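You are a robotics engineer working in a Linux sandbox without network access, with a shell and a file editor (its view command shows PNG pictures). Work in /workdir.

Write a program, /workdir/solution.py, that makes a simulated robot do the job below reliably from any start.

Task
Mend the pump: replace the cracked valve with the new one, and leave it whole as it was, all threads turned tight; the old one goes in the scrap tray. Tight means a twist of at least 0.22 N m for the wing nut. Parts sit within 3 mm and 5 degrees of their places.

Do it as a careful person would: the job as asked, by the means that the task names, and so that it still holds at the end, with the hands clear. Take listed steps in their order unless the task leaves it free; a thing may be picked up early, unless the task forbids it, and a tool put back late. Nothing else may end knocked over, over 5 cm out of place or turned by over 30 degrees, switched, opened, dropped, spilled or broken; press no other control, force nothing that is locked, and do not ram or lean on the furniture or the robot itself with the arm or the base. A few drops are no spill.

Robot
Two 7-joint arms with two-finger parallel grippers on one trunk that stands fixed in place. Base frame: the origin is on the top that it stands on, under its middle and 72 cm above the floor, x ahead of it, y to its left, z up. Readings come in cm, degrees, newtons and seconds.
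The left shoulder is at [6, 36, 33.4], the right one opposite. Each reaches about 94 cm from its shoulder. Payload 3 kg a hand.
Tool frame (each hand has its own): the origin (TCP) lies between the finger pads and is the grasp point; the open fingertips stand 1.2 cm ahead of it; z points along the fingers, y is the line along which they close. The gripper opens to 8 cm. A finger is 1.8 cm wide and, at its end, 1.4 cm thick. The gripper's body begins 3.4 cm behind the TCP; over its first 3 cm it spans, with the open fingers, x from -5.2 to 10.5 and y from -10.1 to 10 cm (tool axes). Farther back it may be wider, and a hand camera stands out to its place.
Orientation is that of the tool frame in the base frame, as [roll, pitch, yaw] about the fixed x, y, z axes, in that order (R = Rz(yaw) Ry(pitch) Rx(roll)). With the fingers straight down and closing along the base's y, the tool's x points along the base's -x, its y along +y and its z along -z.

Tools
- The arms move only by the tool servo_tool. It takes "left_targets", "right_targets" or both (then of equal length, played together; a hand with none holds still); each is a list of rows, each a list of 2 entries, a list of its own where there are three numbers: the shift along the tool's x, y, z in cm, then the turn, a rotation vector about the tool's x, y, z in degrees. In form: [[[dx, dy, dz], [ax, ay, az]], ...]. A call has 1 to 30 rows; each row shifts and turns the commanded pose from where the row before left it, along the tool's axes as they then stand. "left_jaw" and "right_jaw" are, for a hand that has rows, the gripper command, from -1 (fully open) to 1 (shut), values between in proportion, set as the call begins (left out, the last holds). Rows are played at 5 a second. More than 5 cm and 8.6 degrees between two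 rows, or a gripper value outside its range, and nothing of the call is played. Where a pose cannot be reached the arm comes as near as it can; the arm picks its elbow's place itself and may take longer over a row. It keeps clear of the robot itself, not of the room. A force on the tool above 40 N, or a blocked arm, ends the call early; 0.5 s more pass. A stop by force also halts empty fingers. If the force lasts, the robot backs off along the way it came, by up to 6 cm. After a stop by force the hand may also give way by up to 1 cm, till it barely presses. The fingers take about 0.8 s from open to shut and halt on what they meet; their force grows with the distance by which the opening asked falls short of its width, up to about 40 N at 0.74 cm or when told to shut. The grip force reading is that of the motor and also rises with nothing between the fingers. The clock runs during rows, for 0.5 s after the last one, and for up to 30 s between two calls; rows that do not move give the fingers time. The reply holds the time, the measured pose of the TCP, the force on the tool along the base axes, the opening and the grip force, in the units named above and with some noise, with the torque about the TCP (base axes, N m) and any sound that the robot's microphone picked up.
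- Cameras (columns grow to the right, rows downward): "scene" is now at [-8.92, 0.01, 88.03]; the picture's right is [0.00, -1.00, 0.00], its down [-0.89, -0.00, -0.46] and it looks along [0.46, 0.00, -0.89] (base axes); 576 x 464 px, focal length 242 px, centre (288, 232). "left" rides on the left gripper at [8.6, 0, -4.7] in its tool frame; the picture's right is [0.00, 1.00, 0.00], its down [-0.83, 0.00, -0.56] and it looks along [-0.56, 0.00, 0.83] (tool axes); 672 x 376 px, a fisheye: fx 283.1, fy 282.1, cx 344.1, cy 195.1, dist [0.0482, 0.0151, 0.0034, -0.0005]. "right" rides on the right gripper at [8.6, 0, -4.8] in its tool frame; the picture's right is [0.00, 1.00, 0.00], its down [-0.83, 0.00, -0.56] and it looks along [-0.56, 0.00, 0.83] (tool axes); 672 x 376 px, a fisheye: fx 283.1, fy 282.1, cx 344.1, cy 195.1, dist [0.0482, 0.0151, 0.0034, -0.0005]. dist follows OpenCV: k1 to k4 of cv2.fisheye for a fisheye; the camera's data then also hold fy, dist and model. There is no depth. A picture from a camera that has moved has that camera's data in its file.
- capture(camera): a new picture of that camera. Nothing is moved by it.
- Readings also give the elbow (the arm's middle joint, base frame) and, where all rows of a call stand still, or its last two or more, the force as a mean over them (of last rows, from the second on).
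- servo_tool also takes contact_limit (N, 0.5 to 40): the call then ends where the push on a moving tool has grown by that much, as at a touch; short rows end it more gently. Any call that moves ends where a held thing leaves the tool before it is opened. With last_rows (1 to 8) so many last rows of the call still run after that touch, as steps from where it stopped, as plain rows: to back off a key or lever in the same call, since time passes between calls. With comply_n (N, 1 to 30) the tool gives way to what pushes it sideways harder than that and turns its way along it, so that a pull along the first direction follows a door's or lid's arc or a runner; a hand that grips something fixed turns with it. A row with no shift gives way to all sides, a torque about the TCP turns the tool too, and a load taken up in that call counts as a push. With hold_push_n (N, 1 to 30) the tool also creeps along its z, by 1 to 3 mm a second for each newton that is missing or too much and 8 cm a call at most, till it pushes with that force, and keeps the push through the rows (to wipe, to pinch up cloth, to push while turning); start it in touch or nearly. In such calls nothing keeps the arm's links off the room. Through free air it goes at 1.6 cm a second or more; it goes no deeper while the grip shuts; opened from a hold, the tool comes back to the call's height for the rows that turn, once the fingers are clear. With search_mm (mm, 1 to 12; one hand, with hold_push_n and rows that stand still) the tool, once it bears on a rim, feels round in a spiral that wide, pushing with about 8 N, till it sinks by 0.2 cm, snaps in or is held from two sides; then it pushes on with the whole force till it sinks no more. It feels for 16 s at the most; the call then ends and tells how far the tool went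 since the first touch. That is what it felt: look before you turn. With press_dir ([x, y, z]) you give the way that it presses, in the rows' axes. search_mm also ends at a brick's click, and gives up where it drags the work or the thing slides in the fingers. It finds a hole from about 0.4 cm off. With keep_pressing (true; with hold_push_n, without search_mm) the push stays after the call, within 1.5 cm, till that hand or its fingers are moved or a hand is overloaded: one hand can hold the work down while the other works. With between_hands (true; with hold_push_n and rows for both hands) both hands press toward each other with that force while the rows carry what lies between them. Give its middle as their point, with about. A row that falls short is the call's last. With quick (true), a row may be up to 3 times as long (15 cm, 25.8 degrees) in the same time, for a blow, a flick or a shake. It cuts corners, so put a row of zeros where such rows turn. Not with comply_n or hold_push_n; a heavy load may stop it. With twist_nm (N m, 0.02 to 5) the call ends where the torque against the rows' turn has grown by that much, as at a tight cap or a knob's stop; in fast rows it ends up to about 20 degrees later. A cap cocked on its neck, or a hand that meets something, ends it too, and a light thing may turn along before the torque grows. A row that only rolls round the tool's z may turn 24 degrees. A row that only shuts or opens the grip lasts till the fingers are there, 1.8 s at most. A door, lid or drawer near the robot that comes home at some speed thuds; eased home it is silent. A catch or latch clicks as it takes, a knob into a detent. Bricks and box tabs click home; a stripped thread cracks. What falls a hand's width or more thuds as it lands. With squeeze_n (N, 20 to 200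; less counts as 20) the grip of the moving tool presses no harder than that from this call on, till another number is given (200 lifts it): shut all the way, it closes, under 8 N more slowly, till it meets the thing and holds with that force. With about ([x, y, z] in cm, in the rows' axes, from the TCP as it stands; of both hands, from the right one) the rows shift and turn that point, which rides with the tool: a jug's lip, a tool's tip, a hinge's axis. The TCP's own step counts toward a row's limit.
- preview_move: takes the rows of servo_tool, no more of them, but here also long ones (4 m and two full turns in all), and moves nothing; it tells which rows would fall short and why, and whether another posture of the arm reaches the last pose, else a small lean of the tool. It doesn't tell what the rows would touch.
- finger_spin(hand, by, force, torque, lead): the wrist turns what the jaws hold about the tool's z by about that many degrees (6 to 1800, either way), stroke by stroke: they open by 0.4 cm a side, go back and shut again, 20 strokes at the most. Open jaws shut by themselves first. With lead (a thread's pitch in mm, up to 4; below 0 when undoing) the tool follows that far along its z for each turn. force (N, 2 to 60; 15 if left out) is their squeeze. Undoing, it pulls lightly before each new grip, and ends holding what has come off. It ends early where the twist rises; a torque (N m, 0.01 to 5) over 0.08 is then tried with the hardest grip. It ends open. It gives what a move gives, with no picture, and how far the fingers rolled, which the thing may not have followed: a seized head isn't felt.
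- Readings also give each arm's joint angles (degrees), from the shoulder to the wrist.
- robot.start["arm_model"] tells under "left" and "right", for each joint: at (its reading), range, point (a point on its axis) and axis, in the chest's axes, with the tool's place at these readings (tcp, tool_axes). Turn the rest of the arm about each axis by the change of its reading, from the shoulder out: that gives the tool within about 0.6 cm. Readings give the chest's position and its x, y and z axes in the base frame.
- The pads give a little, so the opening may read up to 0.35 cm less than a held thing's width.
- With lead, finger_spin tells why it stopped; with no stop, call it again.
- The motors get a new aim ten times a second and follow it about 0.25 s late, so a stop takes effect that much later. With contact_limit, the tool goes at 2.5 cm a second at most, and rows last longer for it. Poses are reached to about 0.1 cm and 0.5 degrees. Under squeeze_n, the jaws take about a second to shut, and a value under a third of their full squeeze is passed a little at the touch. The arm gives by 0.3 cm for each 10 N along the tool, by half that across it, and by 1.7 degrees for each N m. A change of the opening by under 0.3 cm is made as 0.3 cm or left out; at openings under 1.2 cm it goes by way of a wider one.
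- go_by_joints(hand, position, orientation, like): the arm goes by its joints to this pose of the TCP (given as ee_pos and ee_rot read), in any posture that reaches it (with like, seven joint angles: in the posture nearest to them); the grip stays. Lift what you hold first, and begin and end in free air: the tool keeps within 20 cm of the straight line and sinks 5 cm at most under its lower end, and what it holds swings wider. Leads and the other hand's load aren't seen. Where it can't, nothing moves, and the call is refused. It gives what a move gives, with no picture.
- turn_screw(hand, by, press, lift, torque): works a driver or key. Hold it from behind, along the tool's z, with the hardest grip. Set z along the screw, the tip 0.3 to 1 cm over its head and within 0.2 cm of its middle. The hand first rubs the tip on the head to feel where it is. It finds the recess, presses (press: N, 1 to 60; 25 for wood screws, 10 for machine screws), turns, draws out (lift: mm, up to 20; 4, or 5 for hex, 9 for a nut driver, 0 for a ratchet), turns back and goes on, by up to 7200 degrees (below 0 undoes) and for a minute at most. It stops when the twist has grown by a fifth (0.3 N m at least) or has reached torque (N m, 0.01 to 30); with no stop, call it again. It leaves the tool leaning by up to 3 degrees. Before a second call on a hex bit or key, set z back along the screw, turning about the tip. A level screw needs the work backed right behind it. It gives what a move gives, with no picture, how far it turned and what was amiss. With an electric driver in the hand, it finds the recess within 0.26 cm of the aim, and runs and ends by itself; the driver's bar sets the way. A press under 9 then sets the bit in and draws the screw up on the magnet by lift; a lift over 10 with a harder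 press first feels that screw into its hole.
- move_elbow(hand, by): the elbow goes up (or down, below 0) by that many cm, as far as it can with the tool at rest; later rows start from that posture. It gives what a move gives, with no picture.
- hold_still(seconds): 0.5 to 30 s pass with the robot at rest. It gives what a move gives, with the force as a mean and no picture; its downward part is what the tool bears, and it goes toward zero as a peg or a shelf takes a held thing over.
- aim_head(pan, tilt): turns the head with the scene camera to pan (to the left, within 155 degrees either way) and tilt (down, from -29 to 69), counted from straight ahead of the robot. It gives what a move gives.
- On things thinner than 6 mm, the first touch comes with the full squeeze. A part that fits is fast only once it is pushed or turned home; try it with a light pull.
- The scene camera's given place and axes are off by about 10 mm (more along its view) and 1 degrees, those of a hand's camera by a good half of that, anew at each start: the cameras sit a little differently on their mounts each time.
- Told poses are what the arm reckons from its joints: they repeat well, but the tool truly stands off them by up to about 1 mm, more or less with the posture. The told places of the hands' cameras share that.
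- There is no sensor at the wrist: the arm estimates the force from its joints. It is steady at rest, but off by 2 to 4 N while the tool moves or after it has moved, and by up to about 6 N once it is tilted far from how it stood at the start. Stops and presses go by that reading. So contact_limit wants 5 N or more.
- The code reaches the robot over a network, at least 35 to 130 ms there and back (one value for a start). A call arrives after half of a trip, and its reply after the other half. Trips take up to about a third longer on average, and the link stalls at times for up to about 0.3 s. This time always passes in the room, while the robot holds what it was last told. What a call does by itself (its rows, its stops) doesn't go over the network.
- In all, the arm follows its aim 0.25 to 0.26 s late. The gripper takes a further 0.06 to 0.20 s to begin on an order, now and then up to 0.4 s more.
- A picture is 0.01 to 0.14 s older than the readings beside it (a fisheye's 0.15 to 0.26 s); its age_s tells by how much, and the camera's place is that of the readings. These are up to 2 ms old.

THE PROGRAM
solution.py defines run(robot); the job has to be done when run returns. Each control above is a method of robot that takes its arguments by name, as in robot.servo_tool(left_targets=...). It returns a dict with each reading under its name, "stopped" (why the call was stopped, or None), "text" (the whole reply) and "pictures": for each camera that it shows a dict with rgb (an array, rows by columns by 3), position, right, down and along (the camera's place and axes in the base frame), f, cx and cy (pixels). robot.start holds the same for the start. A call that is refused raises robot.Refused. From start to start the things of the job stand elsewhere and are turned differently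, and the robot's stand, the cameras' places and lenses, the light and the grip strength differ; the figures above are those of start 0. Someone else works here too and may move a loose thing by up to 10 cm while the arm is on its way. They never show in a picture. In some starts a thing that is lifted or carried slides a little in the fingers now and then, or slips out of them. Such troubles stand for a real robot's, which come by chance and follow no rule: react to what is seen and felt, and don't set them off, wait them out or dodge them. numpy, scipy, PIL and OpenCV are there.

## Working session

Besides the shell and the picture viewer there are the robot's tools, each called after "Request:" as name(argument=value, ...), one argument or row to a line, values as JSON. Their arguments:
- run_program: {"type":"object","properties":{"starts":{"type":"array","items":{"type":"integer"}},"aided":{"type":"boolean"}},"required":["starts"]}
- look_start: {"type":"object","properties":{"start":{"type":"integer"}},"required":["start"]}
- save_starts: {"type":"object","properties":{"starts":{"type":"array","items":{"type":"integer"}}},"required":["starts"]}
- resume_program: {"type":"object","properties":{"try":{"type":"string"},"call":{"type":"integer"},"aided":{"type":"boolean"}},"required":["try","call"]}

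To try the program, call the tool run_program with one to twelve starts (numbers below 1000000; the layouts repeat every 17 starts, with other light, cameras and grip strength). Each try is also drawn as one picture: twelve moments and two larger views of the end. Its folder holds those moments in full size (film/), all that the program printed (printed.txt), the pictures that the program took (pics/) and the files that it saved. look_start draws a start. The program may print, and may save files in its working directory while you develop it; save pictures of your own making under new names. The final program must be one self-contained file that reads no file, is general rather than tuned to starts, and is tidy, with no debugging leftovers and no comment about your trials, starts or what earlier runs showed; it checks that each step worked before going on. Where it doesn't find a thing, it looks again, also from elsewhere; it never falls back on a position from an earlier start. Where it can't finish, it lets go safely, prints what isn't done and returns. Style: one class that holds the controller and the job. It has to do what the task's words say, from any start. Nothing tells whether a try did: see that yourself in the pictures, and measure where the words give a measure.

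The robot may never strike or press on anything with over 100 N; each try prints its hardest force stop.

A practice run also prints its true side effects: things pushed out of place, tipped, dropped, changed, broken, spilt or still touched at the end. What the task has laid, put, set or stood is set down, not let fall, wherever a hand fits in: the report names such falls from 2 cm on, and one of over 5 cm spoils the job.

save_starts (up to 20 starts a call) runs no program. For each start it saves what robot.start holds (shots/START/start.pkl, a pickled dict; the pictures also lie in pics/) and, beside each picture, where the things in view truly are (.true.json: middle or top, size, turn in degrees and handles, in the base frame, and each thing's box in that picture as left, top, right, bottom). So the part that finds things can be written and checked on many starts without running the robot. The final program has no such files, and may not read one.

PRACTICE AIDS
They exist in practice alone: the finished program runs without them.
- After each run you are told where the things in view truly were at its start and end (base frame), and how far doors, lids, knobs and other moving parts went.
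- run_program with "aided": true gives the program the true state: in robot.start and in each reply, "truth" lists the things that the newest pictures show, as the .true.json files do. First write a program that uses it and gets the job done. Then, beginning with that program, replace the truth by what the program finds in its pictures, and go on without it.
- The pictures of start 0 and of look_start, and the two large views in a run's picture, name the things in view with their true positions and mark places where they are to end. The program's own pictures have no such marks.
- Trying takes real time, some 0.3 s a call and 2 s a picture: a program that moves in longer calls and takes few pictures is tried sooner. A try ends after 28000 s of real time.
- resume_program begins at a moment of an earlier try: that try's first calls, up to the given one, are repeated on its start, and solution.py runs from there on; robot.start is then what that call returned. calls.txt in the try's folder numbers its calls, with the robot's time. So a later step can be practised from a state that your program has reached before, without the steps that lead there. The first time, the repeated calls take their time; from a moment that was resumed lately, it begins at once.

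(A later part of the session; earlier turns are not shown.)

```bash
cd /workdir; cat src/b_vision*.py
```

```text
# ----------------------------------------------------------------------------------------- vision

View = namedtuple('View', 'lens camera image colours robot hidden')
Outline = namedtuple('Outline', 'points outward colours')
Sighting = namedtuple('Sighting', 'frame score share')

# log(R/G), log(G/B) and log(G), each less that of the table top: means and spreads
COLOURS = {
    'table': ((-0.02, -0.05, -0.25), (0.07, 0.13, 0.5)),
    'green': ((-0.45, 0.1, -1.2), (0.2, 0.25, 0.6)),
    'shaded green': ((-0.12, 0.42, -1.5), (0.1, 0.15, 0.4)),
    'wood': ((0.19, 0.22, -0.6), (0.07, 0.12, 0.5)),
    'brass': ((0.2, 0.8, -0.8), (0.13, 0.3, 0.7)),
    'orange': ((0.38, 0.35, -0.7), (0.11, 0.2, 0.5)),
    'rust': ((0.48, 0.09, -0.9), (0.12, 0.13, 0.55)),
    'rubber': ((0.08, -0.1, -1.35), (0.1, 0.14, 0.5)),
}


def tints(image):
    logs = np.log(image + 6)
    return np.stack([logs[..., 0] - logs[..., 1], logs[..., 1] - logs[..., 2], logs[..., 1]], -1)


def colour_chances(image, table, rim):
    """For each colour, a picture of how likely each pixel is to have it.
    Steel and paper only show by being darker, and bluer, than what is around them."""
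    seen = tints(cv2.GaussianBlur(image, (0, 0), 0.6)) - table
    fits = np.array([np.exp(-0.5 * (((seen - mean) / spread) ** 2).sum(-1)) for mean, spread in COLOURS.values()])
    rims = cv2.morphologyEx(seen[..., 2], cv2.MORPH_BLACKHAT, np.ones((rim, rim), np.uint8))
    grey = -6 * seen[..., :2].sum(-1)
    chances = dict(zip(COLOURS, fits / (fits.sum(0) + 0.02)))
    return dict(chances, green=chances['green'] + chances['shaded green'], paper=grey.clip(-0.5, 1.5),
                steel=(2.5 * rims).clip(max=0.6) + 0.6 * grey.clip(-0.5, 2.5))


def project(lens, points):
    """Pixels of points in the camera's frame, and whether they are in the picture."""
    across = np.hypot(points[..., 0], points[..., 1]) + 1e-9
    angle = np.arctan2(across, points[..., 2])
    if 'dist' in lens:
        scale = angle * np.polyval([*lens['dist'][::-1], 1], angle.clip(max=1.5) ** 2) / across
    else:
        scale = np.tan(angle.clip(max=1.4)) / across
    pixels = points[..., :2] * scale[..., None] * (lens['f'], lens.get('fy', lens['f'])) + (lens['cx'], lens['cy'])
    size = np.array(lens['rgb'].shape[1::-1])
    return pixels, (angle < 1.03) & ((pixels > 3) & (pixels < size - 4)).all(-1)


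def shadow_mask(lens, camera, clouds):
    """The pixels behind convex things, each given by its corners."""
    mask = np.zeros(lens['rgb'].shape[:2], np.uint8)
    for cloud in clouds:
        points = apply(inv(camera), cloud)
        if (points[:, 2] > 0).mean() > 0.5:
            cv2.fillConvexPoly(mask, cv2.convexHull(project(lens, points)[0].round().astype(np.int32)), 1)
    return cv2.dilate(mask, np.ones((3, 3), np.uint8)) > 0


def in_sight(view, points):
    """Row and column of points in the base frame, and whether nothing known hides them."""
    pixels, seen = project(view.lens, apply(inv(view.camera), points))
    cells = tuple(np.moveaxis((pixels * seen[..., None]).round().astype(int), -1, 0)[::-1])
    return cells, seen & ~view.hidden[cells]


def depths(model, eye, points):
    """Where the rays from the eye enter each piece: 1 is at the point, infinity a miss."""
    out = []
    for part in model:
        normals, offsets = part.planes[:, :3], part.planes[:, 3] + 0.02
        rate = (points - eye) @ normals.T
        cross = -(normals @ eye + offsets) / (rate + 1e-12)
        enter, leave = np.where(rate < 0, cross, 0).max(1), np.where(rate < 0, np.inf, cross).min(1)
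        out.append(np.where(enter < leave, enter, np.inf))
    return np.array(out)


def outline(model, frame, view, spacing):
    """Points on the model's visible edges, so many pixels apart, each with a one pixel step off its piece."""
    eye = (inv(frame) @ view.camera)[:, 3]
    edges, owners = [], []
    for index, part in enumerate(model):
        facing = part.sides @ eye > 0
        crease = (part.sides[:, 0, :3] * part.sides[:, 1, :3]).sum(1) < 0.7
        edges.append(part.edges[(facing.sum(1) == 1) | (facing.all(1) & crease)])
        owners += [index] * len(edges[-1])
    edges, eye = np.concatenate(edges), eye[:3]
    rays = unit(edges - eye)
    run = np.r_[0, np.cumsum(np.linalg.norm(rays[:, 1] - rays[:, 0], axis=1)) * view.lens['f'] / spacing]
    at = np.interp(np.arange(0.5, run[-1]), run, np.arange(len(run)))
    first, last = np.moveaxis(edges[at.astype(int)], 1, 0)
    owners = np.array(owners)[at.astype(int)]
    points = first + (last - first) * (at % 1)[:, None]
    outward = unit(np.cross(points - eye, last - first))
    middles = np.array([part.corners.mean(0) for part in model])[owners]
    outward *= (np.sign(((points - middles) * outward).sum(1)) * np.linalg.norm(points - eye, axis=1))[:, None]
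    seen = depths(model, eye, points).min(0) > 1
    colours = np.array([part.colour for part in model])[owners]
    return Outline(points[seen], outward[seen] / view.lens['f'], colours[seen])


def colour_probes(model, frame, view, gap):
    """Pairs of points, gap pixels within and without the model's coloured patches, and each patch's colour."""
    line = outline(model, frame, view, 1.5 * gap)
    pairs = line.points + np.array([-gap, gap])[:, None, None] * line.outward
    eye = (inv(frame) @ view.camera)[:3, 3]
    names = np.array([part.colour for part in model] + [''])
    within, without = (names[np.r_[depths(model, eye, side), np.full((1, len(side)), 9)].argmin(0)] for side in pairs)
    useful = (within == line.colours) & (without != line.colours) & (line.colours != '')
    return apply(frame, pairs[:, useful]), line.colours[useful]


def search(model, guesses, shifts, step, view):
    """Tries each guessed pose at all shifts; gives each at the shift where its coloured patches fit best,
    with a score up to 1, the best first."""
    distance = np.linalg.norm(guesses[0][:3, 3] - view.camera[:3, 3])
    gap = max(1.3, step * view.lens['f'] / distance)
    names = sorted({part.colour for part in model} - {''})
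    chances = np.array([cv2.GaussianBlur(view.colours[name], (0, 0), gap / 2.5) for name in names])

    def scores(pairs, colours, moves):
        cells, seen = in_sight(view, pairs + moves[:, None, None])
        found, seen = chances[(np.searchsorted(names, colours), *cells)], seen.all(1)
        return ((found[:, 0] - found[:, 1]).clip(-1, 1) * seen).sum(1) / np.maximum(seen.sum(1), 0.6 * len(colours) + 2)

    best = []
    for guess in guesses:
        pairs, colours = colour_probes(model, guess, view, gap)
        likely = shifts
        for probes, kept in ((6, 4000), (24, 100), (len(colours) + 1, 1)):
            if len(likely) > kept or kept == 1:
                few = slice(0, None, len(colours) // probes + 1)
                score = np.concatenate([scores(pairs[:, few], colours[few], some)
                                        for some in np.array_split(likely, len(likely) // 2000 + 1)])
                likely = likely[np.argsort(-score)[:kept]]
        best.append((pose(*likely[0]) @ guess, score.max()))
    return sorted(best, key=lambda found: -found[1])


def nearest_edges(image, pixels, normals, reach):
    """How far along its normal each pixel is from an edge in the picture, and that edge's contrast."""
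    steps = np.arange(-reach - 1.5, reach + 1.6, 0.5)
    profile = 0
    for aside in (-1.2, 0, 1.2):
        start = pixels + aside * normals[:, ::-1] * (1, -1)
        grid = (start[:, None] + steps[:, None] * normals[:, None]).astype(np.float32)
        profile = profile + cv2.remap(image, grid, None, cv2.INTER_CUBIC, borderMode=cv2.BORDER_REPLICATE) / 3
    slope = np.linalg.norm(profile[:, 4:] - profile[:, :-4], axis=2)
    contrast = (slope / (np.linalg.norm(profile[:, 4:] + profile[:, :-4], axis=2) / 2 + 30))[:, 1:-1]
    before, here, after, steps = slope[:, :-2], slope[:, 1:-1], slope[:, 2:], steps[3:-3]
    contrast = contrast * ((here >= before) & (here > after))
    best = np.arange(len(here)), (contrast.clip(max=0.3) * np.exp(-0.5 * (steps / (0.6 * reach)) ** 2)).argmax(1)
    bend = np.minimum(before[best] - 2 * here[best] + after[best], -1e-6)
    return steps[best[1]] + 0.25 * ((before[best] - after[best]) / bend).clip(-1, 1), contrast[best]


def fit(model, frame, views, slack, camera_slack=(1e-6,) * 6, reaches=(5, 4, 3, 3, 2, 2)):
    """Fits the model's edges to the pictures. The slacks say how far the pose, and the camera on its mount,
    may be off. Gives the pose, the camera's change and the share of edges that were found."""
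    prior = np.diag(1 / np.r_[slack, camera_slack] ** 2)
    change = np.zeros(12)
    for reach in reaches:
        normal, pull, found = prior.copy(), -prior @ change, [False]
        now = nudged(frame, change[:6])
        for view in views:
            line = outline(model, now, view, 3.0)
            seen = in_sight(view, apply(now, line.points))[1]
            if not seen.any():
                continue
            to_camera = inv(view.camera @ pose(*change[6:]))
            points, outward = apply(now, line.points[seen]), line.outward[seen] @ now[:3, :3].T
            local = apply(to_camera, points)
            pixels = project(view.lens, local)[0]
            along = unit(np.cross(local, outward @ to_camera[:3, :3].T))
            normals = unit(project(view.lens, local + 0.01 * along)[0] - pixels)[:, ::-1] * (1, -1)
            offsets, contrast = nearest_edges(view.image, pixels, normals, reach)
            rate = np.stack([((project(view.lens, local + 1e-4 * axis)[0] - pixels) * normals).sum(1) / 1e-4
                             for axis in np.eye(3)], 1)
            in_base = rate @ to_camera[:3, :3]
            slopes = np.c_[in_base, np.radians(np.cross(points - now[:3, 3], in_base)),
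                           -rate, -np.radians(np.cross(local, rate))]
            scale = max(0.6, reach / 3)
            weights = ((contrast - 0.03) / 0.15).clip(0, 1) / (1 + (offsets / scale) ** 2) ** 2 / (3 * scale ** 2)
            normal += slopes.T @ (slopes * weights[:, None])
            pull += slopes.T @ (weights * offsets)
            found += list((np.abs(offsets) < 1.2) & (contrast > 0.05))
        change += np.linalg.solve(normal, pull)
    return nudged(frame, change[:6]), change[6:], np.mean(found)


def locate(model, guesses, spans, step, turns, view, slack, rivals=1):
    """Searches round the guesses; for so many of the best, narrows the shift and the turns (rotation vectors)
    down and fits the edges. Gives the winner's pose, the score of its colours and the share of its edges."""
    def narrowed(frame, score):
        for part, turn in product((1 / 2, 1 / 4, 1 / 8), turns):
            turned = [nudged(frame, np.r_[0, 0, 0, turn] * part * count) for count in (0, -1, 1, -2, 2)]
            shifts = lattice(np.minimum(spans, 2 * step * part), step * part)
            frame, score = search(model, turned, shifts, step * part, view)[0]
        frame, _, share = fit(model, frame, [view], slack)
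        return Sighting(frame, score, share)

    best = search(model, guesses, lattice(spans, step), step, view)[:rivals]
    return max((narrowed(*found) for found in best), key=merit)


def merit(sighting):
    return sighting.score + 2 * sighting.share


def flap_turn(view, frame):
    """How far the new valve is turned from this frame: the cut round its flap is a dark ring, open at the hinge."""
    rings = np.array([drum(radius, 0.36, 0.36, sides=360)[:360] for radius in np.arange(1.6, 2.0, 0.04)])
    eye = (inv(frame) @ view.camera)[:3, 3]
    seen = in_sight(view, apply(frame, rings))[1].all(0) & (depths(MODELS['new valve'], eye, rings[0]).min(0) > 1)
    pixels = project(view.lens, apply(inv(view.camera) @ frame, rings))[0].astype(np.float32)
    light = cv2.remap(view.image, pixels, None, cv2.INTER_CUBIC).sum(-1) + 10
    depth = 1 - light.min(0) / np.minimum(light[0], light[-1])
    usual = np.percentile(depth[seen], 65) if seen.any() else 0
    cut = (depth.clip(max=usual) - usual / 2) * seen
    hinge = np.abs(wrap(np.arange(360) - np.arange(360)[:, None] - 270)) < 32
    return np.argmin(hinge @ cut)
```

```bash
cd /workdir; cat src/c_arm*.py
```

```text
# -------------------------------------------------------------------------------------------- arm

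SHOULDER, LEFT_SHOULDER = np.array([6.0, -36.0, 0.0]), np.array([6.0, 36.0, 0.0])
LINKS = ((0, 33.4, 0), (0, 0, -90), (0, 31.6, 90), (8.25, 0, 90), (-8.25, 38.4, -90), (0, 0, 90), (8.8, 0, 90))
JOINT_SIGN, JOINT_ZERO = np.array([1, 1, 1, -1, 1, -1, 1]), np.array([0, 0, 0, 0, 0, 180, 45])
FLANGE = pose(z=20.7, rz=135)
MIRROR = np.diag([1.0, -1.0, 1.0, 1.0])
# The arm's hull as rows of balls: link (8 is the hand), first centre, last centre, radius, number
HULL = (
    (0, (0, 0, 3), (0, 0, 12), 6.6, 3), (0, (-9, -3, 3), (-9, 3, 3), 6.4, 2), (0, (-5, -3, 3), (-5, 3, 3), 6.4, 2),
    (1, (0, 0, -19), (0, 0, -13), 5.6, 2), (1, (0, -1.8, -9.7), (0, -7.4, 0), 5.6, 4),
    (1, (0, -3, 0), (0, -1, -5), 5.6, 2), (2, (0, 0, 7.4), (0, -13, 0), 5.6, 5), (2, (0, 0, 3), (0, -5, 1), 5.6, 2),
    (2, (0, -16, 0), (0, -19, 0), 5.6, 2), (3, (0, 0, -10), (8.25, 5.6, 0), 5.6, 5),
    (3, (8.25, 2, 0), (4, 1, -5), 5.6, 2), (4, (0, 0, 5.6), (-8.25, 10, 0), 5.6, 5), (4, (0, 0, 2), (-4, 5, 1), 5.6, 2),
    (5, (0, 0, -26), (0, 0, -22), 5.6, 2), (5, (0, 3, -18), (0, 3, -18), 5.4, 1),
    (5, (0, 6.5, -14), (0, 9, -5), 3.8, 4), (5, (0, 5.5, 0), (0, 8, 0), 5.2, 2), (6, (0, 0, 0), (8.8, 0, 0), 5.1, 4),
    (6, (8.8, 3.9, 0), (8.8, 3.9, 0), 4.8, 1), (7, (0, 0, 4), (0, 0, 7.5), 4.6, 2),
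    (7, (3.3, 3.3, 8.3), (5.5, 5.5, 8.5), 2.5, 2), (8, (0, -7.7, -5.9), (0, 7.7, -5.9), 2.7, 9),
    (8, (0, -7.5, -8.2), (0, 7.5, -8.2), 3.1, 7), (8, (-3.9, 0, -5.2), (-3.9, 0, -7), 2.4, 2),
    (8, (9.2, 0, -5.8), (9.2, 0, -5.8), 2.3, 1), (8, (3.5, 0, -8.7), (7, 0, -6.9), 1.0, 4))
BALL_LINK = np.concatenate([[link] * count for link, *_, count in HULL])
BALL_CENTRE = np.concatenate([np.linspace(first, last, count) for _, first, last, _, count in HULL])
BALL_RADIUS = np.concatenate([[radius] * count for *_, radius, count in HULL])
BALL_CORNERS = unit(np.array([v for v in block(*[(-1, 0, 1)] * 3) if v.any()]))
MAST = [drum(5, 0, 6.5), drum(4, 6, 9), block((-9.5, 7.6), (-2.6, 2.6), (8.3, 11.3)),
        apply(pose(-1, 0, 11, ry=-11.5), drum(1.8, 0, 66, sides=12))]


def link_frames(joints):
    """The frames of the right arm's foot, seven links and tool, for any array of joint readings."""
    angles = np.radians(np.asarray(joints, float) * JOINT_SIGN + JOINT_ZERO)
    frames = [np.broadcast_to(pose(*SHOULDER), (*angles.shape[:-1], 4, 4))]
    for (across, along, bend), angle in zip(LINKS, np.moveaxis(angles, -1, 0)):
        turn = np.zeros_like(frames[0]) + np.eye(4)
        turn[..., 0, 0] = turn[..., 1, 1] = np.cos(angle)
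        turn[..., 0, 1], turn[..., 1, 0], turn[..., 2, 3] = -np.sin(angle), np.sin(angle), along
        frames.append(frames[-1] @ pose(x=across, rx=bend) @ turn)
    return np.stack([*frames, frames[-1] @ FLANGE], -3)


def ball_centres(frames):
    return apply(frames[..., BALL_LINK, :, :], BALL_CENTRE[:, None])[..., 0, :]


def follow(joints, targets, limits, rounds):
    """The joints with which each arm reaches its target by the least motion, and whether it does."""
    for _ in range(rounds):
        frames = link_frames(joints)
        tool, axes = frames[:, 8], frames[:, 1:8, :3, 2] * JOINT_SIGN[:, None]
        slopes = np.concatenate([np.cross(axes, tool[:, None, :3, 3] - frames[:, 1:8, :3, 3]) / 20, axes], 2)
        turn = Rotation.from_matrix(targets[:, :3, :3] @ np.swapaxes(tool[:, :3, :3], 1, 2))
        error = np.c_[(targets - tool)[:, :3, 3] / 20, turn.as_rotvec()]
        step = (slopes @ np.linalg.solve(np.swapaxes(slopes, 1, 2) @ slopes + 1e-3 * np.eye(6), error[..., None]))[..., 0]
        step *= 0.4 / np.abs(step).max(1, keepdims=True).clip(0.4)
        joints = (joints + np.degrees(step)).clip(limits[:, 0] + 3, limits[:, 1] - 3)
    return joints, np.linalg.norm(error, axis=1) < 0.01


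def heading(frame):
    """The yaw that hand_at would have been given for this pose of the hand."""
    return bearing(frame[:3, 1]) - 90


def rough_posture(frame):
    """Joints near those that reach this pose with the elbow up."""
    toward = bearing(apply(frame, (0, 0, -20)) - SHOULDER)
    return [toward, 15, 0, 135, 0, 30, (toward - heading(frame) + 225) % 360 - 225]


def wrist_strain(frame):
    """A cost that grows as the last joint would near an end of its range in this pose."""
    return ((rough_posture(frame)[6] + 45) / 125) ** 4


def straight(start, end, step=4.0, turn=8.0):
    """The poses of a straight move, one for each row."""
    spin = twist(inv(start) @ end)[3:]
    count = max(np.linalg.norm((end - start)[:3, 3]) / step, np.linalg.norm(spin) / turn, 1)
    return [pose(*part * (end - start)[:3, 3]) @ start @ pose(0, 0, 0, *part * spin)
            for part in np.linspace(0, 1, int(np.ceil(count)) + 1)[1:]]


def descent(goal, height):
    return [up(goal, rest) for rest in np.linspace(height, 0, int(height / 4) + 2)]


def stroke(frame, grip, turn, step):
    """The hand's poses as it turns a thing clockwise."""
    return [frame @ pose(rz=-angle) @ grip for angle in range(0, turn + 1, step)]


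def orbit(hand, turns):
    """The hand's poses as the shut fingertips circle a nut's hub; turn 0 lies toward the hand's yaw."""
    angles = np.linspace(0, 2 * np.pi, 361)
    rim = np.c_[np.cos(angles), np.sin(angles)]
    path = np.sign(rim.round(6)) * (0.9, 1.4) + 1.25 * rim
    run = np.r_[0, np.cumsum(np.linalg.norm(np.diff(path, axis=0), axis=1))]
    points = np.transpose([np.interp(np.mod(turns, 1), run / run[-1], side) for side in (*path.T, 0 * run)])
    return [pose(*shift) @ hand for shift in apply(pose(rz=heading(hand)), points)]


def swing_over(start, end, turn, height, bulge):
    """The poses of a move round the shoulder: up to a height, across and out by a bulge, and down.
    The hand's yaw changes by turn on the way across; its lean is reckoned from the shoulder."""
    def numbers(frame, yaw):
        x, y, z = frame[:3, 3] - SHOULDER
        outward = pose(rz=bearing((x, y)))
        lean = twist(inv(outward) @ frame @ inv(hand_at((0, 0, 0), yaw)) @ outward)[3:]
        return np.r_[np.hypot(x, y), np.arctan2(y, x), z, yaw, lean]

    first, last = numbers(start, heading(start)), numbers(end, heading(start) + turn)
    first[2], last[2] = max(first[2], height), max(last[2], height)
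    length = np.linalg.norm((last - first)[:3] * (1, max(first[0], last[0]) + bulge, 1)) + 2 * bulge
    path = [start]
    for part in np.linspace(0, 1, int(max(length / 4, (abs(turn) + np.linalg.norm((last - first)[4:])) / 8)) + 2):
        radius, angle, z, yaw, *lean = first + part * (last - first)
        outward, radius = np.degrees(angle), radius + bulge * np.sin(np.pi * part)
        frame = pose(*SHOULDER, rz=outward) @ pose(radius, 0, z, *lean) @ hand_at((0, 0, 0), yaw - outward)
        path += straight(path[-1], frame, 4.9, 8.5)
    return path[1:] + straight(path[-1], end)


def skin(corners, spacing):
    """Points all over the surface of a convex thing."""
    points = []
    for triangle in corners[ConvexHull(corners).simplices]:
        count = int(np.linalg.norm(triangle - triangle[[1, 2, 0]], axis=1).max() / spacing) + 1
        shares = np.array([(i, j, count - i - j) for i in range(count + 1) for j in range(count + 1 - i)])
        points.append(shares @ triangle / count)
    points = np.concatenate(points)
    return points[np.unique((points / (0.6 * spacing)).round(), axis=0, return_index=True)[1]]


MAST_SURFACE = cKDTree(np.concatenate([skin(corners, 1.0) for corners in MAST]))
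```

```bash
cd /workdir; sed -n 1,420p src/d_job.py
```

```text
# -------------------------------------------------------------------------------------------- job

# seat: its pose in the pump; entry, clear: how far above that it first touches, and is free to travel;
# height, yaws, pitches: where and how the hand takes it; opening, width: of the jaws before and on it;
# aside: where the arm would like to put it meanwhile
Part = namedtuple('Part', 'seat entry clear height yaws pitches opening width aside')
VALVE = Part(pose(z=5.0), 0.85, 17.0, 2.35, range(0, 360, 6), (0,), 3.8, 2.5, (36, -10))
NUT = Part(None, 0.75, 4.0, 1.5, (0, 180, 15, 165, 195, 345), (0, -10, -20), 3.2, 1.6, (34, 0))
PARTS = {
    'plunger': Part(pose(z=9.9), 10.0, 12.5, 14.9, (0, 180), (0, -12, 12), 4.5, 1.75, (38, -42)),
    'near nut': NUT._replace(seat=pose(-ROD_X, 0, 19.62)),
    'far nut': NUT._replace(seat=pose(ROD_X, 0, 19.62)),
    'barrel': Part(pose(z=5.4), 2.35, 17.0, 12.9, (42, 138, 222, 318), (0,), 8.0, 6.1, (40, -20)),
    'old valve': VALVE,
    'new valve': VALVE,
}
# rests: the tilts, and the spins about its own axis, with which a fallen part can lie;
# height, opening, width: where it is then taken across its axis, and with what jaws
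Fallen = namedtuple('Fallen', 'rests height opening width')
FALLEN = {
    'plunger': Fallen([(85, spin) for spin in (0, 30, -30, 60, -60)], 7.0, 3.0, 0.6),
    'nut': Fallen([(90, 21), (90, -21), (114, 0), (180, 0)], 1.7, 5.5, 3.6),
    'barrel': Fallen([(70, 129), (70, -129), (87, 15), (87, -15), (67, 90), (67, -90), (180, 0)], 8.7, 8.0, 5.0),
    'valve': Fallen([(131, 0), (180, 0)], 0.2, 7.0, 4.9),
}
NUTS = ('near nut', 'far nut')
TALL = ('plunger', 'barrel', 'foot', 'leaflet')
MODELS.update({name: MODELS['nut'] for name in NUTS})
YOKE_TOP, NUT_TURNS = 18.9, 6.03
FLOORS = {'foot': ((9.46, 5.46), 1.74), 'tray': ((5.6, 4.6), 0.4)}  # half sizes and heights
# how far a fit may shift and turn a thing from where it is expected
ON_TABLE, LYING = (1, 1, 0.01, 0.1, 0.1, 5), (1, 1, 0.1, 4, 4, 5)
IN_SEAT, IN_HAND = (0.1, 0.1, 0.05, 0.3, 0.3, 3), (0.02, 0.05, 0.2, 1.5, 1.5, 2)
LEAST_SCORE, LEAST_SHARE, LEAST_ROOM = 0.2, 0.45, -0.3
FEET = ((6, -36), (-2, -36), (6, 36), (-2, 36))
TRIES = 5


def kind(name):
    return name.split()[-1]


@lru_cache
def grips_for(name, pitches=None, rolls=(0,)):
    """The poses of the tool in a part's frame from which it can be taken, and what each one's lean costs."""
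    part = PARTS[name]
    ways = [(yaw, pitch, roll) for pitch in pitches or part.pitches for roll in rolls for yaw in part.yaws]
    return [hand_at((0, 0, part.height), *way) for way in ways], [0.06 * np.hypot(*way[1:]) for way in ways]


class PumpMender:
    """Moves the robot, keeps track of where things are, and does the job step by step."""

    def __init__(self, robot):
        self.robot = robot
        self.state = dict(robot.start)
        self.limits = np.array(robot.start['arm_model']['right']['range'])
        self.mounts = {'scene': np.eye(4), 'right': np.eye(4)}  # how each camera sits off its told place
        self.table_tints = {}
        self.skins = {name: np.concatenate([skin(part.corners, 0.7) for part in model])
                      for name, model in MODELS.items()}
        self.skins['tray'] = self.skins['tray'][(np.abs(self.skins['tray'][:, :2]) > (5.5, 4.5)).any(1)]
        self.places = {}  # the pose of each thing that is known to rest somewhere
        self.released = {}  # where each part left the fingers, till it has been seen again
        self.upset = set()  # the parts that may have fallen over
        self.fitted = ['foot', 'old valve', 'barrel', *NUTS, 'plunger']
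        self.seat_grips = {'nut': grips_for('far nut')[0][:2]}  # the grips with which parts go into the pump
        self.held = None
        self.grip = None  # the tool's pose in the frame of what it holds
        self.held_width = 0.0
        self.bare = None  # spots on the table with nothing near them
        self.wall = np.inf  # how far ahead the table ends
        self.trail = [self.tool]  # the way by which the hand came

    # ------------------------------------------------------------------------------------- moving

    @property
    def tool(self):
        frame = pose(*self.state['right_ee_pos'])
        frame[:3, :3] = Rotation.from_euler('xyz', self.state['right_ee_rot'], degrees=True).as_matrix()
        return frame

    @property
    def joints(self):
        return np.array(self.state['right_joint angles'], float)

    @property
    def left_joints(self):
        return np.array(self.state['left_joint angles'], float)

    @property
    def width(self):
        return self.state['right_grip_width']

    def call(self, control, **arguments):
        """Uses one of the robot's controls; gives the reason if it was stopped, and notices a lost load."""
        reply = getattr(self.robot, control)(**arguments)
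        self.state.update(reply)
        stopped = reply.get('stopped')
        if self.held and (self.width < self.held_width / 2 or 'left the tool' in str(stopped)):
            self.upset.add(self.held)
            raise RuntimeError(f'the {self.release()} slipped out of the fingers')
        return stopped

    def release(self):
        """Notes that the held part is no longer held; gives its name."""
        name, self.held = self.held, None
        self.released[name] = self.tool @ inv(self.grip)
        return name

    def rows(self, poses):
        return [twist(inv(before) @ after).reshape(2, 3).tolist() for before, after in zip([self.tool, *poses], poses)]

    def play(self, poses, **options):
        """Takes the tool through the poses; gives the reason if it was stopped."""
        rows, stopped = self.rows(poses), None
        while rows and not stopped:
            stopped = self.call('servo_tool', right_targets=rows[:30], **options)
            rows = rows[30:]
        return stopped

    def move(self, target, step=4.0, **options):
        """A straight move that has to arrive."""
        self.travel(straight(self.tool, target, step), **options)

    def travel(self, poses, **options):
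        stopped = self.play(poses, **options)
        distance, angle = apart(self.tool, poses[-1])
        if stopped or distance > 1.0 or angle > 4.0:
            raise RuntimeError(f'the hand did not get where it should ({stopped or "out of reach"})')

    def settle(self, target, within=0.15):
        """Comes to a pose in free air, till the fingertips or the foot of their load are so near their place."""
        foot = inv(self.grip) if self.held else np.eye(4)
        for _ in range(8):
            miss = (self.tool @ foot - target @ foot)[:3, 3]
            if np.linalg.norm(miss * (1, 1, 0.3)) < within and apart(self.tool, target)[1] < 4 * within + 0.4:
                return
            self.move(target, 2.0)

    def rise(self, height):
        self.move(up(self.tool, height), 2.0)

    def set_jaws(self, opening):
        if abs(opening - self.width) > 0.2:
            self.play([self.tool], right_jaw=1 - opening / 4)

    def go_by_joints(self, hand, frame, joints):
        angles = Rotation.from_matrix(frame[:3, :3]).as_euler('xyz', degrees=True)
        if self.call('go_by_joints', hand=hand, position=frame[:3, 3].tolist(), orientation=angles.tolist(),
                     like=[float(angle) for angle in joints]):
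            raise RuntimeError(f'the {hand} arm was stopped')

    def raise_elbow(self):
        """Brings the elbow back over the line from shoulder to wrist, bit by bit, with the tool at rest."""
        tool = self.tool[None]
        goal = follow(np.array([rough_posture(self.tool)]), tool, self.limits, 25)[0][0]
        goal[6] = self.joints[6] + wrap(goal[6] - self.joints[6])
        for steps_left in range(round(np.abs(goal - self.joints).max() / 15), 0, -1):
            joints, there = follow(self.joints[None] + (goal - self.joints) / steps_left, tool, self.limits, 8)
            if not there[0] or self.room(joints, self.width, ())[0] < 0.5:
                return
            self.go_by_joints('right', tool[0], joints[0])

    def park_left_arm(self, work):
        """Raises the left arm and turns its slim side to the work, unless the right hand is near it."""
        joints = (-bearing(work[:3, 3] - LEFT_SHOULDER) - 10, -35, 0, 55, 0, 60, 0)
        if level_gap(self.tool, pose(*LEFT_SHOULDER)) > 30 and not np.allclose(joints, self.left_joints, atol=8):
            self.go_by_joints('left', MIRROR @ link_frames(joints)[8] @ MIRROR, joints)

    # ----------------------------------------------------------------------------------- planning

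    def surface(self, without=()):
        return cKDTree(np.concatenate([apply(frame, self.skins[name]) for name, frame in self.places.items()
                                       if name not in without] + [np.full((1, 3), 1e3)]))

    def room(self, joints, opening, touching):
        """The room that each posture has to spare; an elbow that swings far out counts as a lack of it.
        The fingers and their load may touch the things so named."""
        def to_points(tree, centres, radii):
            return (tree.query(centres, distance_upper_bound=11)[0] - radii).min(-1)

        def to_balls(mine, centres, radii):
            own = balls[:, mine]
            squares = ((own ** 2).sum(-1)[..., None] + (centres ** 2).sum(-1)[..., None, :]
                       - 2 * own @ np.swapaxes(centres, -1, -2))
            return (np.sqrt(squares.clip(0)) - BALL_RADIUS[mine, None] - radii).min((1, 2))

        frames = link_frames(joints)
        balls = ball_centres(frames)
        outer, inner = BALL_LINK >= 3, BALL_LINK <= 2
        tips = np.array([(0, side * (opening / 2 + y), z) for side in (-1, 1) for y, z in ((0.7, 0.3), (1.3, -1.7))])
        load = apply(frames[:, 8], apply(inv(self.grip), self.skins[self.held][::12]) if self.held else tips)
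        left = ball_centres(MIRROR @ link_frames(self.left_joints))
        return np.min([to_points(self.surface(), balls[:, outer], BALL_RADIUS[outer] + 0.4),
                       to_points(self.surface(touching), apply(frames[:, 8], tips), 1.1),
                       to_points(self.surface(touching), load, 0.8),
                       to_points(MAST_SURFACE, load, 0.8),
                       load[..., 2].min(1) + (4 if 'table' in touching else -1),
                       to_points(MAST_SURFACE, balls[:, outer], BALL_RADIUS[outer] - 0.3),
                       (balls[:, outer, 2] - BALL_RADIUS[outer]).min(1),
                       self.wall - np.c_[balls[..., 0] + BALL_RADIUS, load[..., 0]].max(1),
                       (75 - np.abs(joints[:, 2])) / 10,
                       to_balls(outer, left, BALL_RADIUS + 1.8),
                       to_balls(BALL_LINK >= 5, balls[:, inner], BALL_RADIUS[inner] + 1.8)], 0).clip(max=4)

    def rehearse(self, joints, routes, opening, touching=(), first_rounds=4):
        """The room at each pose of each route, from these postures on; below 0 where it is out of reach."""
        postures, reached = [], []
        for index in range(max(map(len, routes))):
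            targets = np.array([route[min(index, len(route) - 1)] for route in routes])
            joints, there = follow(joints, targets, self.limits, 4 if index else first_rounds)
            postures.append(joints)
            reached.append(there)
        postures, reached = np.stack(postures, 1), np.stack(reached, 1)
        rooms = np.full(reached.shape, -9.0)
        whole = np.flatnonzero(reached.all(1))
        for some in np.array_split(whole, whole.size * reached.shape[1] // 400 + 1) if whole.size else ():
            rooms[some] = self.room(postures[some].reshape(-1, 7), opening, touching).reshape(len(some), -1)
        return rooms

    def in_reach(self, poses):
        """Asks the robot whether it can play these poses."""
        some = poses[::-(len(poses) // 30 + 1)][::-1]
        return 'fall short' not in self.robot.preview_move(right_targets=self.rows(some))['text']

    def way_to(self, target, room_there):
        """The roomiest short way to a pose, or None; it may be as narrow as its ends are.
        If there is none from here, the hand first goes part of the way back by which it came."""
        least = min(0.1, room_there, self.room(self.joints[None], self.width, ())[0]) - 0.1
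        back = straight(self.tool, self.trail[-1]) + self.trail[:len(self.trail) // 3:-1]
        for lead in ([self.tool], back):
            turn = wrap(heading(target) - heading(lead[-1]))
            ends = lead[-1][2, 3], target[2, 3]
            ways = [lead + swing_over(lead[-1], target, turn, height, bulge)
                    for turn in (turn, turn - np.copysign(360, turn)) if abs(turn) < 330
                    for height in (min(ends), *np.arange(max(ends), 52, 7)) for bulge in (0, 12)]
            rooms = self.rehearse(np.tile(self.joints, (len(ways), 1)), ways, self.width)
            costs = [((4 - room[:len(way)]) ** 2).sum() + len(way) for room, way in zip(rooms, ways)]
            for index in [index for index in np.argsort(costs) if rooms[index].min() >= least][:4]:
                if self.in_reach(ways[index]):
                    return ways[index]
        return None

    def rooms_along(self, routes, opening, touching):
        """The least room along each route, for an arm that begins it with the elbow up."""
        joints = np.array([rough_posture(route[0]) for route in routes])
        return self.rehearse(joints, routes, opening, touching, 25).min(1)

    def approach(self, routes, costs, opening, touching=()):
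        """Takes the hand to the first pose of the best route that is clear all along; gives its index, or None."""
        def room_from_here(route):
            return self.rehearse(self.joints[None], [route], opening, touching).min()

        rooms = self.rooms_along(routes, opening, touching)
        costs = np.add(costs, [wrist_strain(route[0]) for route in routes])
        for index in np.argsort(costs - rooms.clip(max=2.5) - 30 * rooms.clip(max=0.3))[:12]:
            way = rooms[index] >= LEAST_ROOM and self.way_to(routes[index][0], rooms[index])
            if not way:
                continue
            self.trail = [self.tool]
            self.travel(way, **({} if self.held else {'right_jaw': 1 - opening / 4}))
            self.trail = way
            if abs(self.joints[2]) > 25 or room_from_here(routes[index]) < min(rooms[index], 1.2) - 0.2:
                self.raise_elbow()
            if room_from_here(routes[index]) >= LEAST_ROOM and self.in_reach(routes[index]):
                return index
        return None

    def reach(self, routes, costs, opening, touching=()):
        """Like approach, where the job cannot go on otherwise."""
        index = self.approach(routes, costs, opening, touching)
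        if index is None:
            raise RuntimeError('the arm has no clear way there')
        return index

    # ------------------------------------------------------------------------------------- seeing

    def look(self, camera='right'):
        """A new picture, with what of the robot may be in it."""
        if camera == 'right':
            self.call('hold_still', seconds=0.5)
        self.call('capture', camera=camera)
        lens = self.state['pictures'][camera]
        told = pose(*lens['position'])
        told[:3, :3] = Rotation.from_matrix(np.transpose([lens['right'], lens['down'], lens['along']])).as_matrix()
        last = 5 if camera == 'right' else 8
        robot = [*MAST, *(apply(self.tool @ pose(rz=side) @ pose(y=self.width / 2), part.corners)
                          for side in (0, 180) for part in MODELS['finger'])]
        for frames in (link_frames(self.joints), MIRROR @ link_frames(self.left_joints)):
            robot += [centre + radius * BALL_CORNERS
                      for centre, radius, link in zip(ball_centres(frames), BALL_RADIUS, BALL_LINK) if 0 < link <= last]
        image = cv2.GaussianBlur(lens['rgb'].astype(np.float32), (0, 0), 0.6)
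        view = self.screened(View(lens, told @ self.mounts[camera], image, None, robot, None))
        if camera not in self.table_tints:
            cells, seen = in_sight(view, lattice((20, 28, 0), 1) + (22, -10, 0))
            self.table_tints[camera] = np.median(tints(image[cells][seen]), 0)
        return view._replace(colours=colour_chances(image, self.table_tints[camera], 25 if camera == 'right' else 7))

    def screened(self, view, without=(), before=None):
        """The view with the robot and the known things marked as hiding what is behind them:
        all but those named, and only what is nearer than the pose before, if that is given."""
        things = dict(self.places, **({self.held: self.tool @ inv(self.grip)} if self.held else {}))
        clouds = view.robot + [apply(frame, part.corners) for name, frame in things.items() if name not in without
                               for part in MODELS[name]]
        eye = view.camera[:3, 3]
        limit = np.inf if before is None else np.linalg.norm(before[:3, 3] - eye)
        near = [cloud for cloud in clouds if np.linalg.norm(cloud.mean(0) - eye) < limit]
        return view._replace(hidden=shadow_mask(view.lens, view.camera, near))

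    def pump_model(self):
        return [part for name in self.fitted if name in TALL
                for part in placed(MODELS[name], PARTS[name].seat if name in PARTS else np.eye(4))]

    def seat(self, name):
        return self.places['foot'] @ PARTS[name].seat

    def place_pump(self, frame):
        """Notes where the pump is, and with it the parts that are in it."""
        change = frame @ inv(self.places['foot']) if 'foot' in self.places else None
        for name in self.fitted:
            seat = PARTS[name].seat if name in PARTS else np.eye(4)
            self.places[name] = frame @ seat if change is None else change @ self.places[name]

    def sight_pump(self, view):
        """Corrects the pump's place for the posture that the arm has now."""
        foot = self.places['foot']
        frame, _, share = fit(self.pump_model(), foot, [self.screened(view, self.fitted, foot)],
                              (0.05, 0.05, 0.001, 0.01, 0.01, 0.1), reaches=(4, 3, 2, 2))
        if share > LEAST_SHARE:
            self.place_pump(frame)

    def sight_load(self, view):
        """Checks how the held part sits in the fingers, and searches for it there if it has slid."""
        view = self.screened(view, [self.held, *self.places], self.tool @ inv(self.grip))
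        view = view._replace(camera=inv(self.tool) @ view.camera)
        model = placed(MODELS[self.held], inv(self.grip))
        change, _, share = fit(model, np.eye(4), [view], IN_HAND)
        if share < 0.7:
            guesses = [pose(ry=pitch, rz=yaw) for pitch in (0, -7, 7, -14, 14) for yaw in (0, -15, 15)]
            slid = locate(model, guesses, (0.4, 0, 1.6), 0.2, np.diag((4, 7, 12)), view, IN_HAND, 4)
            change = slid.frame if slid.share > max(share + 0.12, LEAST_SHARE) else change
        self.grip = self.grip @ inv(change)

    def sight_seat(self, name, view):
        """Looks whether a part is on its seat in the pump, and notes its pose if so."""
        self.sight_pump(view)
        seat = self.seat(name)
        view = self.screened(view, [name, *self.fitted], seat)
        heights, yaws, turn = (0,), (0,), 0 if kind(name) == 'valve' else 3
        if name in NUTS:
            known = bearing((inv(seat) @ self.places.get(name, seat))[:3, 0])
            heights, yaws, turn = (0, YOKE_TOP - seat[2, 3]), known + np.arange(-90, 90, 10), 10
        found = max((locate(MODELS[name], [up(seat, height) @ pose(rz=yaw) for yaw in yaws], (0.15, 0.15, 0), 0.15,
                            [(0, 0, turn)], view, IN_SEAT) for height in heights), key=merit)
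        if found.score > LEAST_SCORE and found.share > LEAST_SHARE:
            self.places[name] = found.frame
            return True
        return False

    def resting(self, name, turn, spot):
        """The pose of a thing that is turned so, with its middle over a spot and its lowest point on it."""
        points = apply(turn, self.skins[name])
        return pose(*np.subtract(spot, (*points.mean(0)[:2], points[:, 2].min()))) @ turn

    def floor(self, point):
        """The height of what is under a point: the pump's board, the tray's floor or the table."""
        under = [height for name, (size, height) in FLOORS.items()
                 if name in self.places and (np.abs(apply(inv(self.places[name]), point)[:2]) < size).all()]
        return max(under, default=0.0)

    def seek(self, name, view, spot, spans):
        """The best fit of a thing that rests near a spot in any way that it can; its frame is at its middle."""
        middle = pose(*self.skins[name].mean(0))
        yaws = {'barrel': range(0, 360, 12), 'leaflet': range(30, 151, 8)}.get(name, range(0, 180, 12))
        rests = [[pose(rz=yaw) for yaw in ((0,) if kind(name) == 'valve' else yaws)]]
        rests += [[pose(rz=yaw) @ pose(rx=tilt) @ pose(rz=spin) for yaw in range(0, 360, 15)]
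                  for tilt, spin in (FALLEN[kind(name)].rests if name in self.upset else ())]
        model, step = placed(MODELS[name], inv(middle)), {'leaflet': 1.5, 'nut': 0.3}.get(kind(name), 0.5)
        return max((locate(model, [self.resting(name, turn, spot) @ middle for turn in turns], spans, step,
                           [(0, 0, 12)], view, LYING if name in self.upset else ON_TABLE, 6 if turns is rests[0] else 3)
                    for turns in rests), key=merit)

    def sight(self, name, view, last=None, span=0.0):
        """Looks for a thing on the table, anywhere or within a span of its last pose, and notes its pose if found."""
        middle = self.skins[name].mean(0)
        spot = apply(last, middle) if span else np.array((28.0, 25 if name == 'leaflet' else -5, 0))
        level = self.floor(spot) if span and name in PARTS else 0.0
        view = self.screened(view, [name, *(FLOORS if name in self.upset else ['tray'])],
                             last if 0 < span < 5 else None)
        found = self.seek(name, view, (*spot[:2], level), (span, span, 0) if span else (33, 45, 0))
        ray = view.camera[:3, 3] - found.frame[:3, 3]
        for height in [height for _, height in FLOORS.values()] + [0.0] if name in PARTS else ():
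            spot = found.frame[:3, 3] + ray * (height - level) / ray[2]
            if self.floor(spot) == height:
                found = found if height == level else self.seek(name, view, (*spot[:2], height), (1, 1, 0))
                level = height
                break
        frame = found.frame @ pose(*-middle)
        around = apply(frame, self.skins[name])
        around = around[around[:, 2] < around[:, 2].min() + 0.3] * (1, 1, 0)
        cells, seen = in_sight(view, around + 3 * unit(around - found.frame[:3, 3] * (1, 1, 0)))
        on_table = span or level or (view.colours['table'][cells][seen] > 0.5).sum() > 0.4 * seen.sum()
        at_feet = min(np.linalg.norm(frame[:2, 3] - foot) for foot in FEET) < 9
        least_score, least_share = (0.38, 0.6) if name == 'tray' and not span else (LEAST_SCORE, LEAST_SHARE)
        if at_feet or not on_table or found.score < least_score or found.share < least_share:
            return False
        if tilt_of(frame) < 15:
            self.upset.discard(name)
            frame = pose(*frame[:2, 3], level, rz=bearing(frame[:3, 0]))
            if name == 'new valve':
                frame = frame @ pose(rz=flap_turn(view, frame))
            elif span and name != 'barrel':
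                turn = bearing(last[:3, 0]) - bearing(frame[:3, 0])
                frame = frame @ pose(rz=turn if name == 'old valve' else 180 * round(turn / 180))
        self.places[name] = frame
        return True

    def outlooks(self, last):
```

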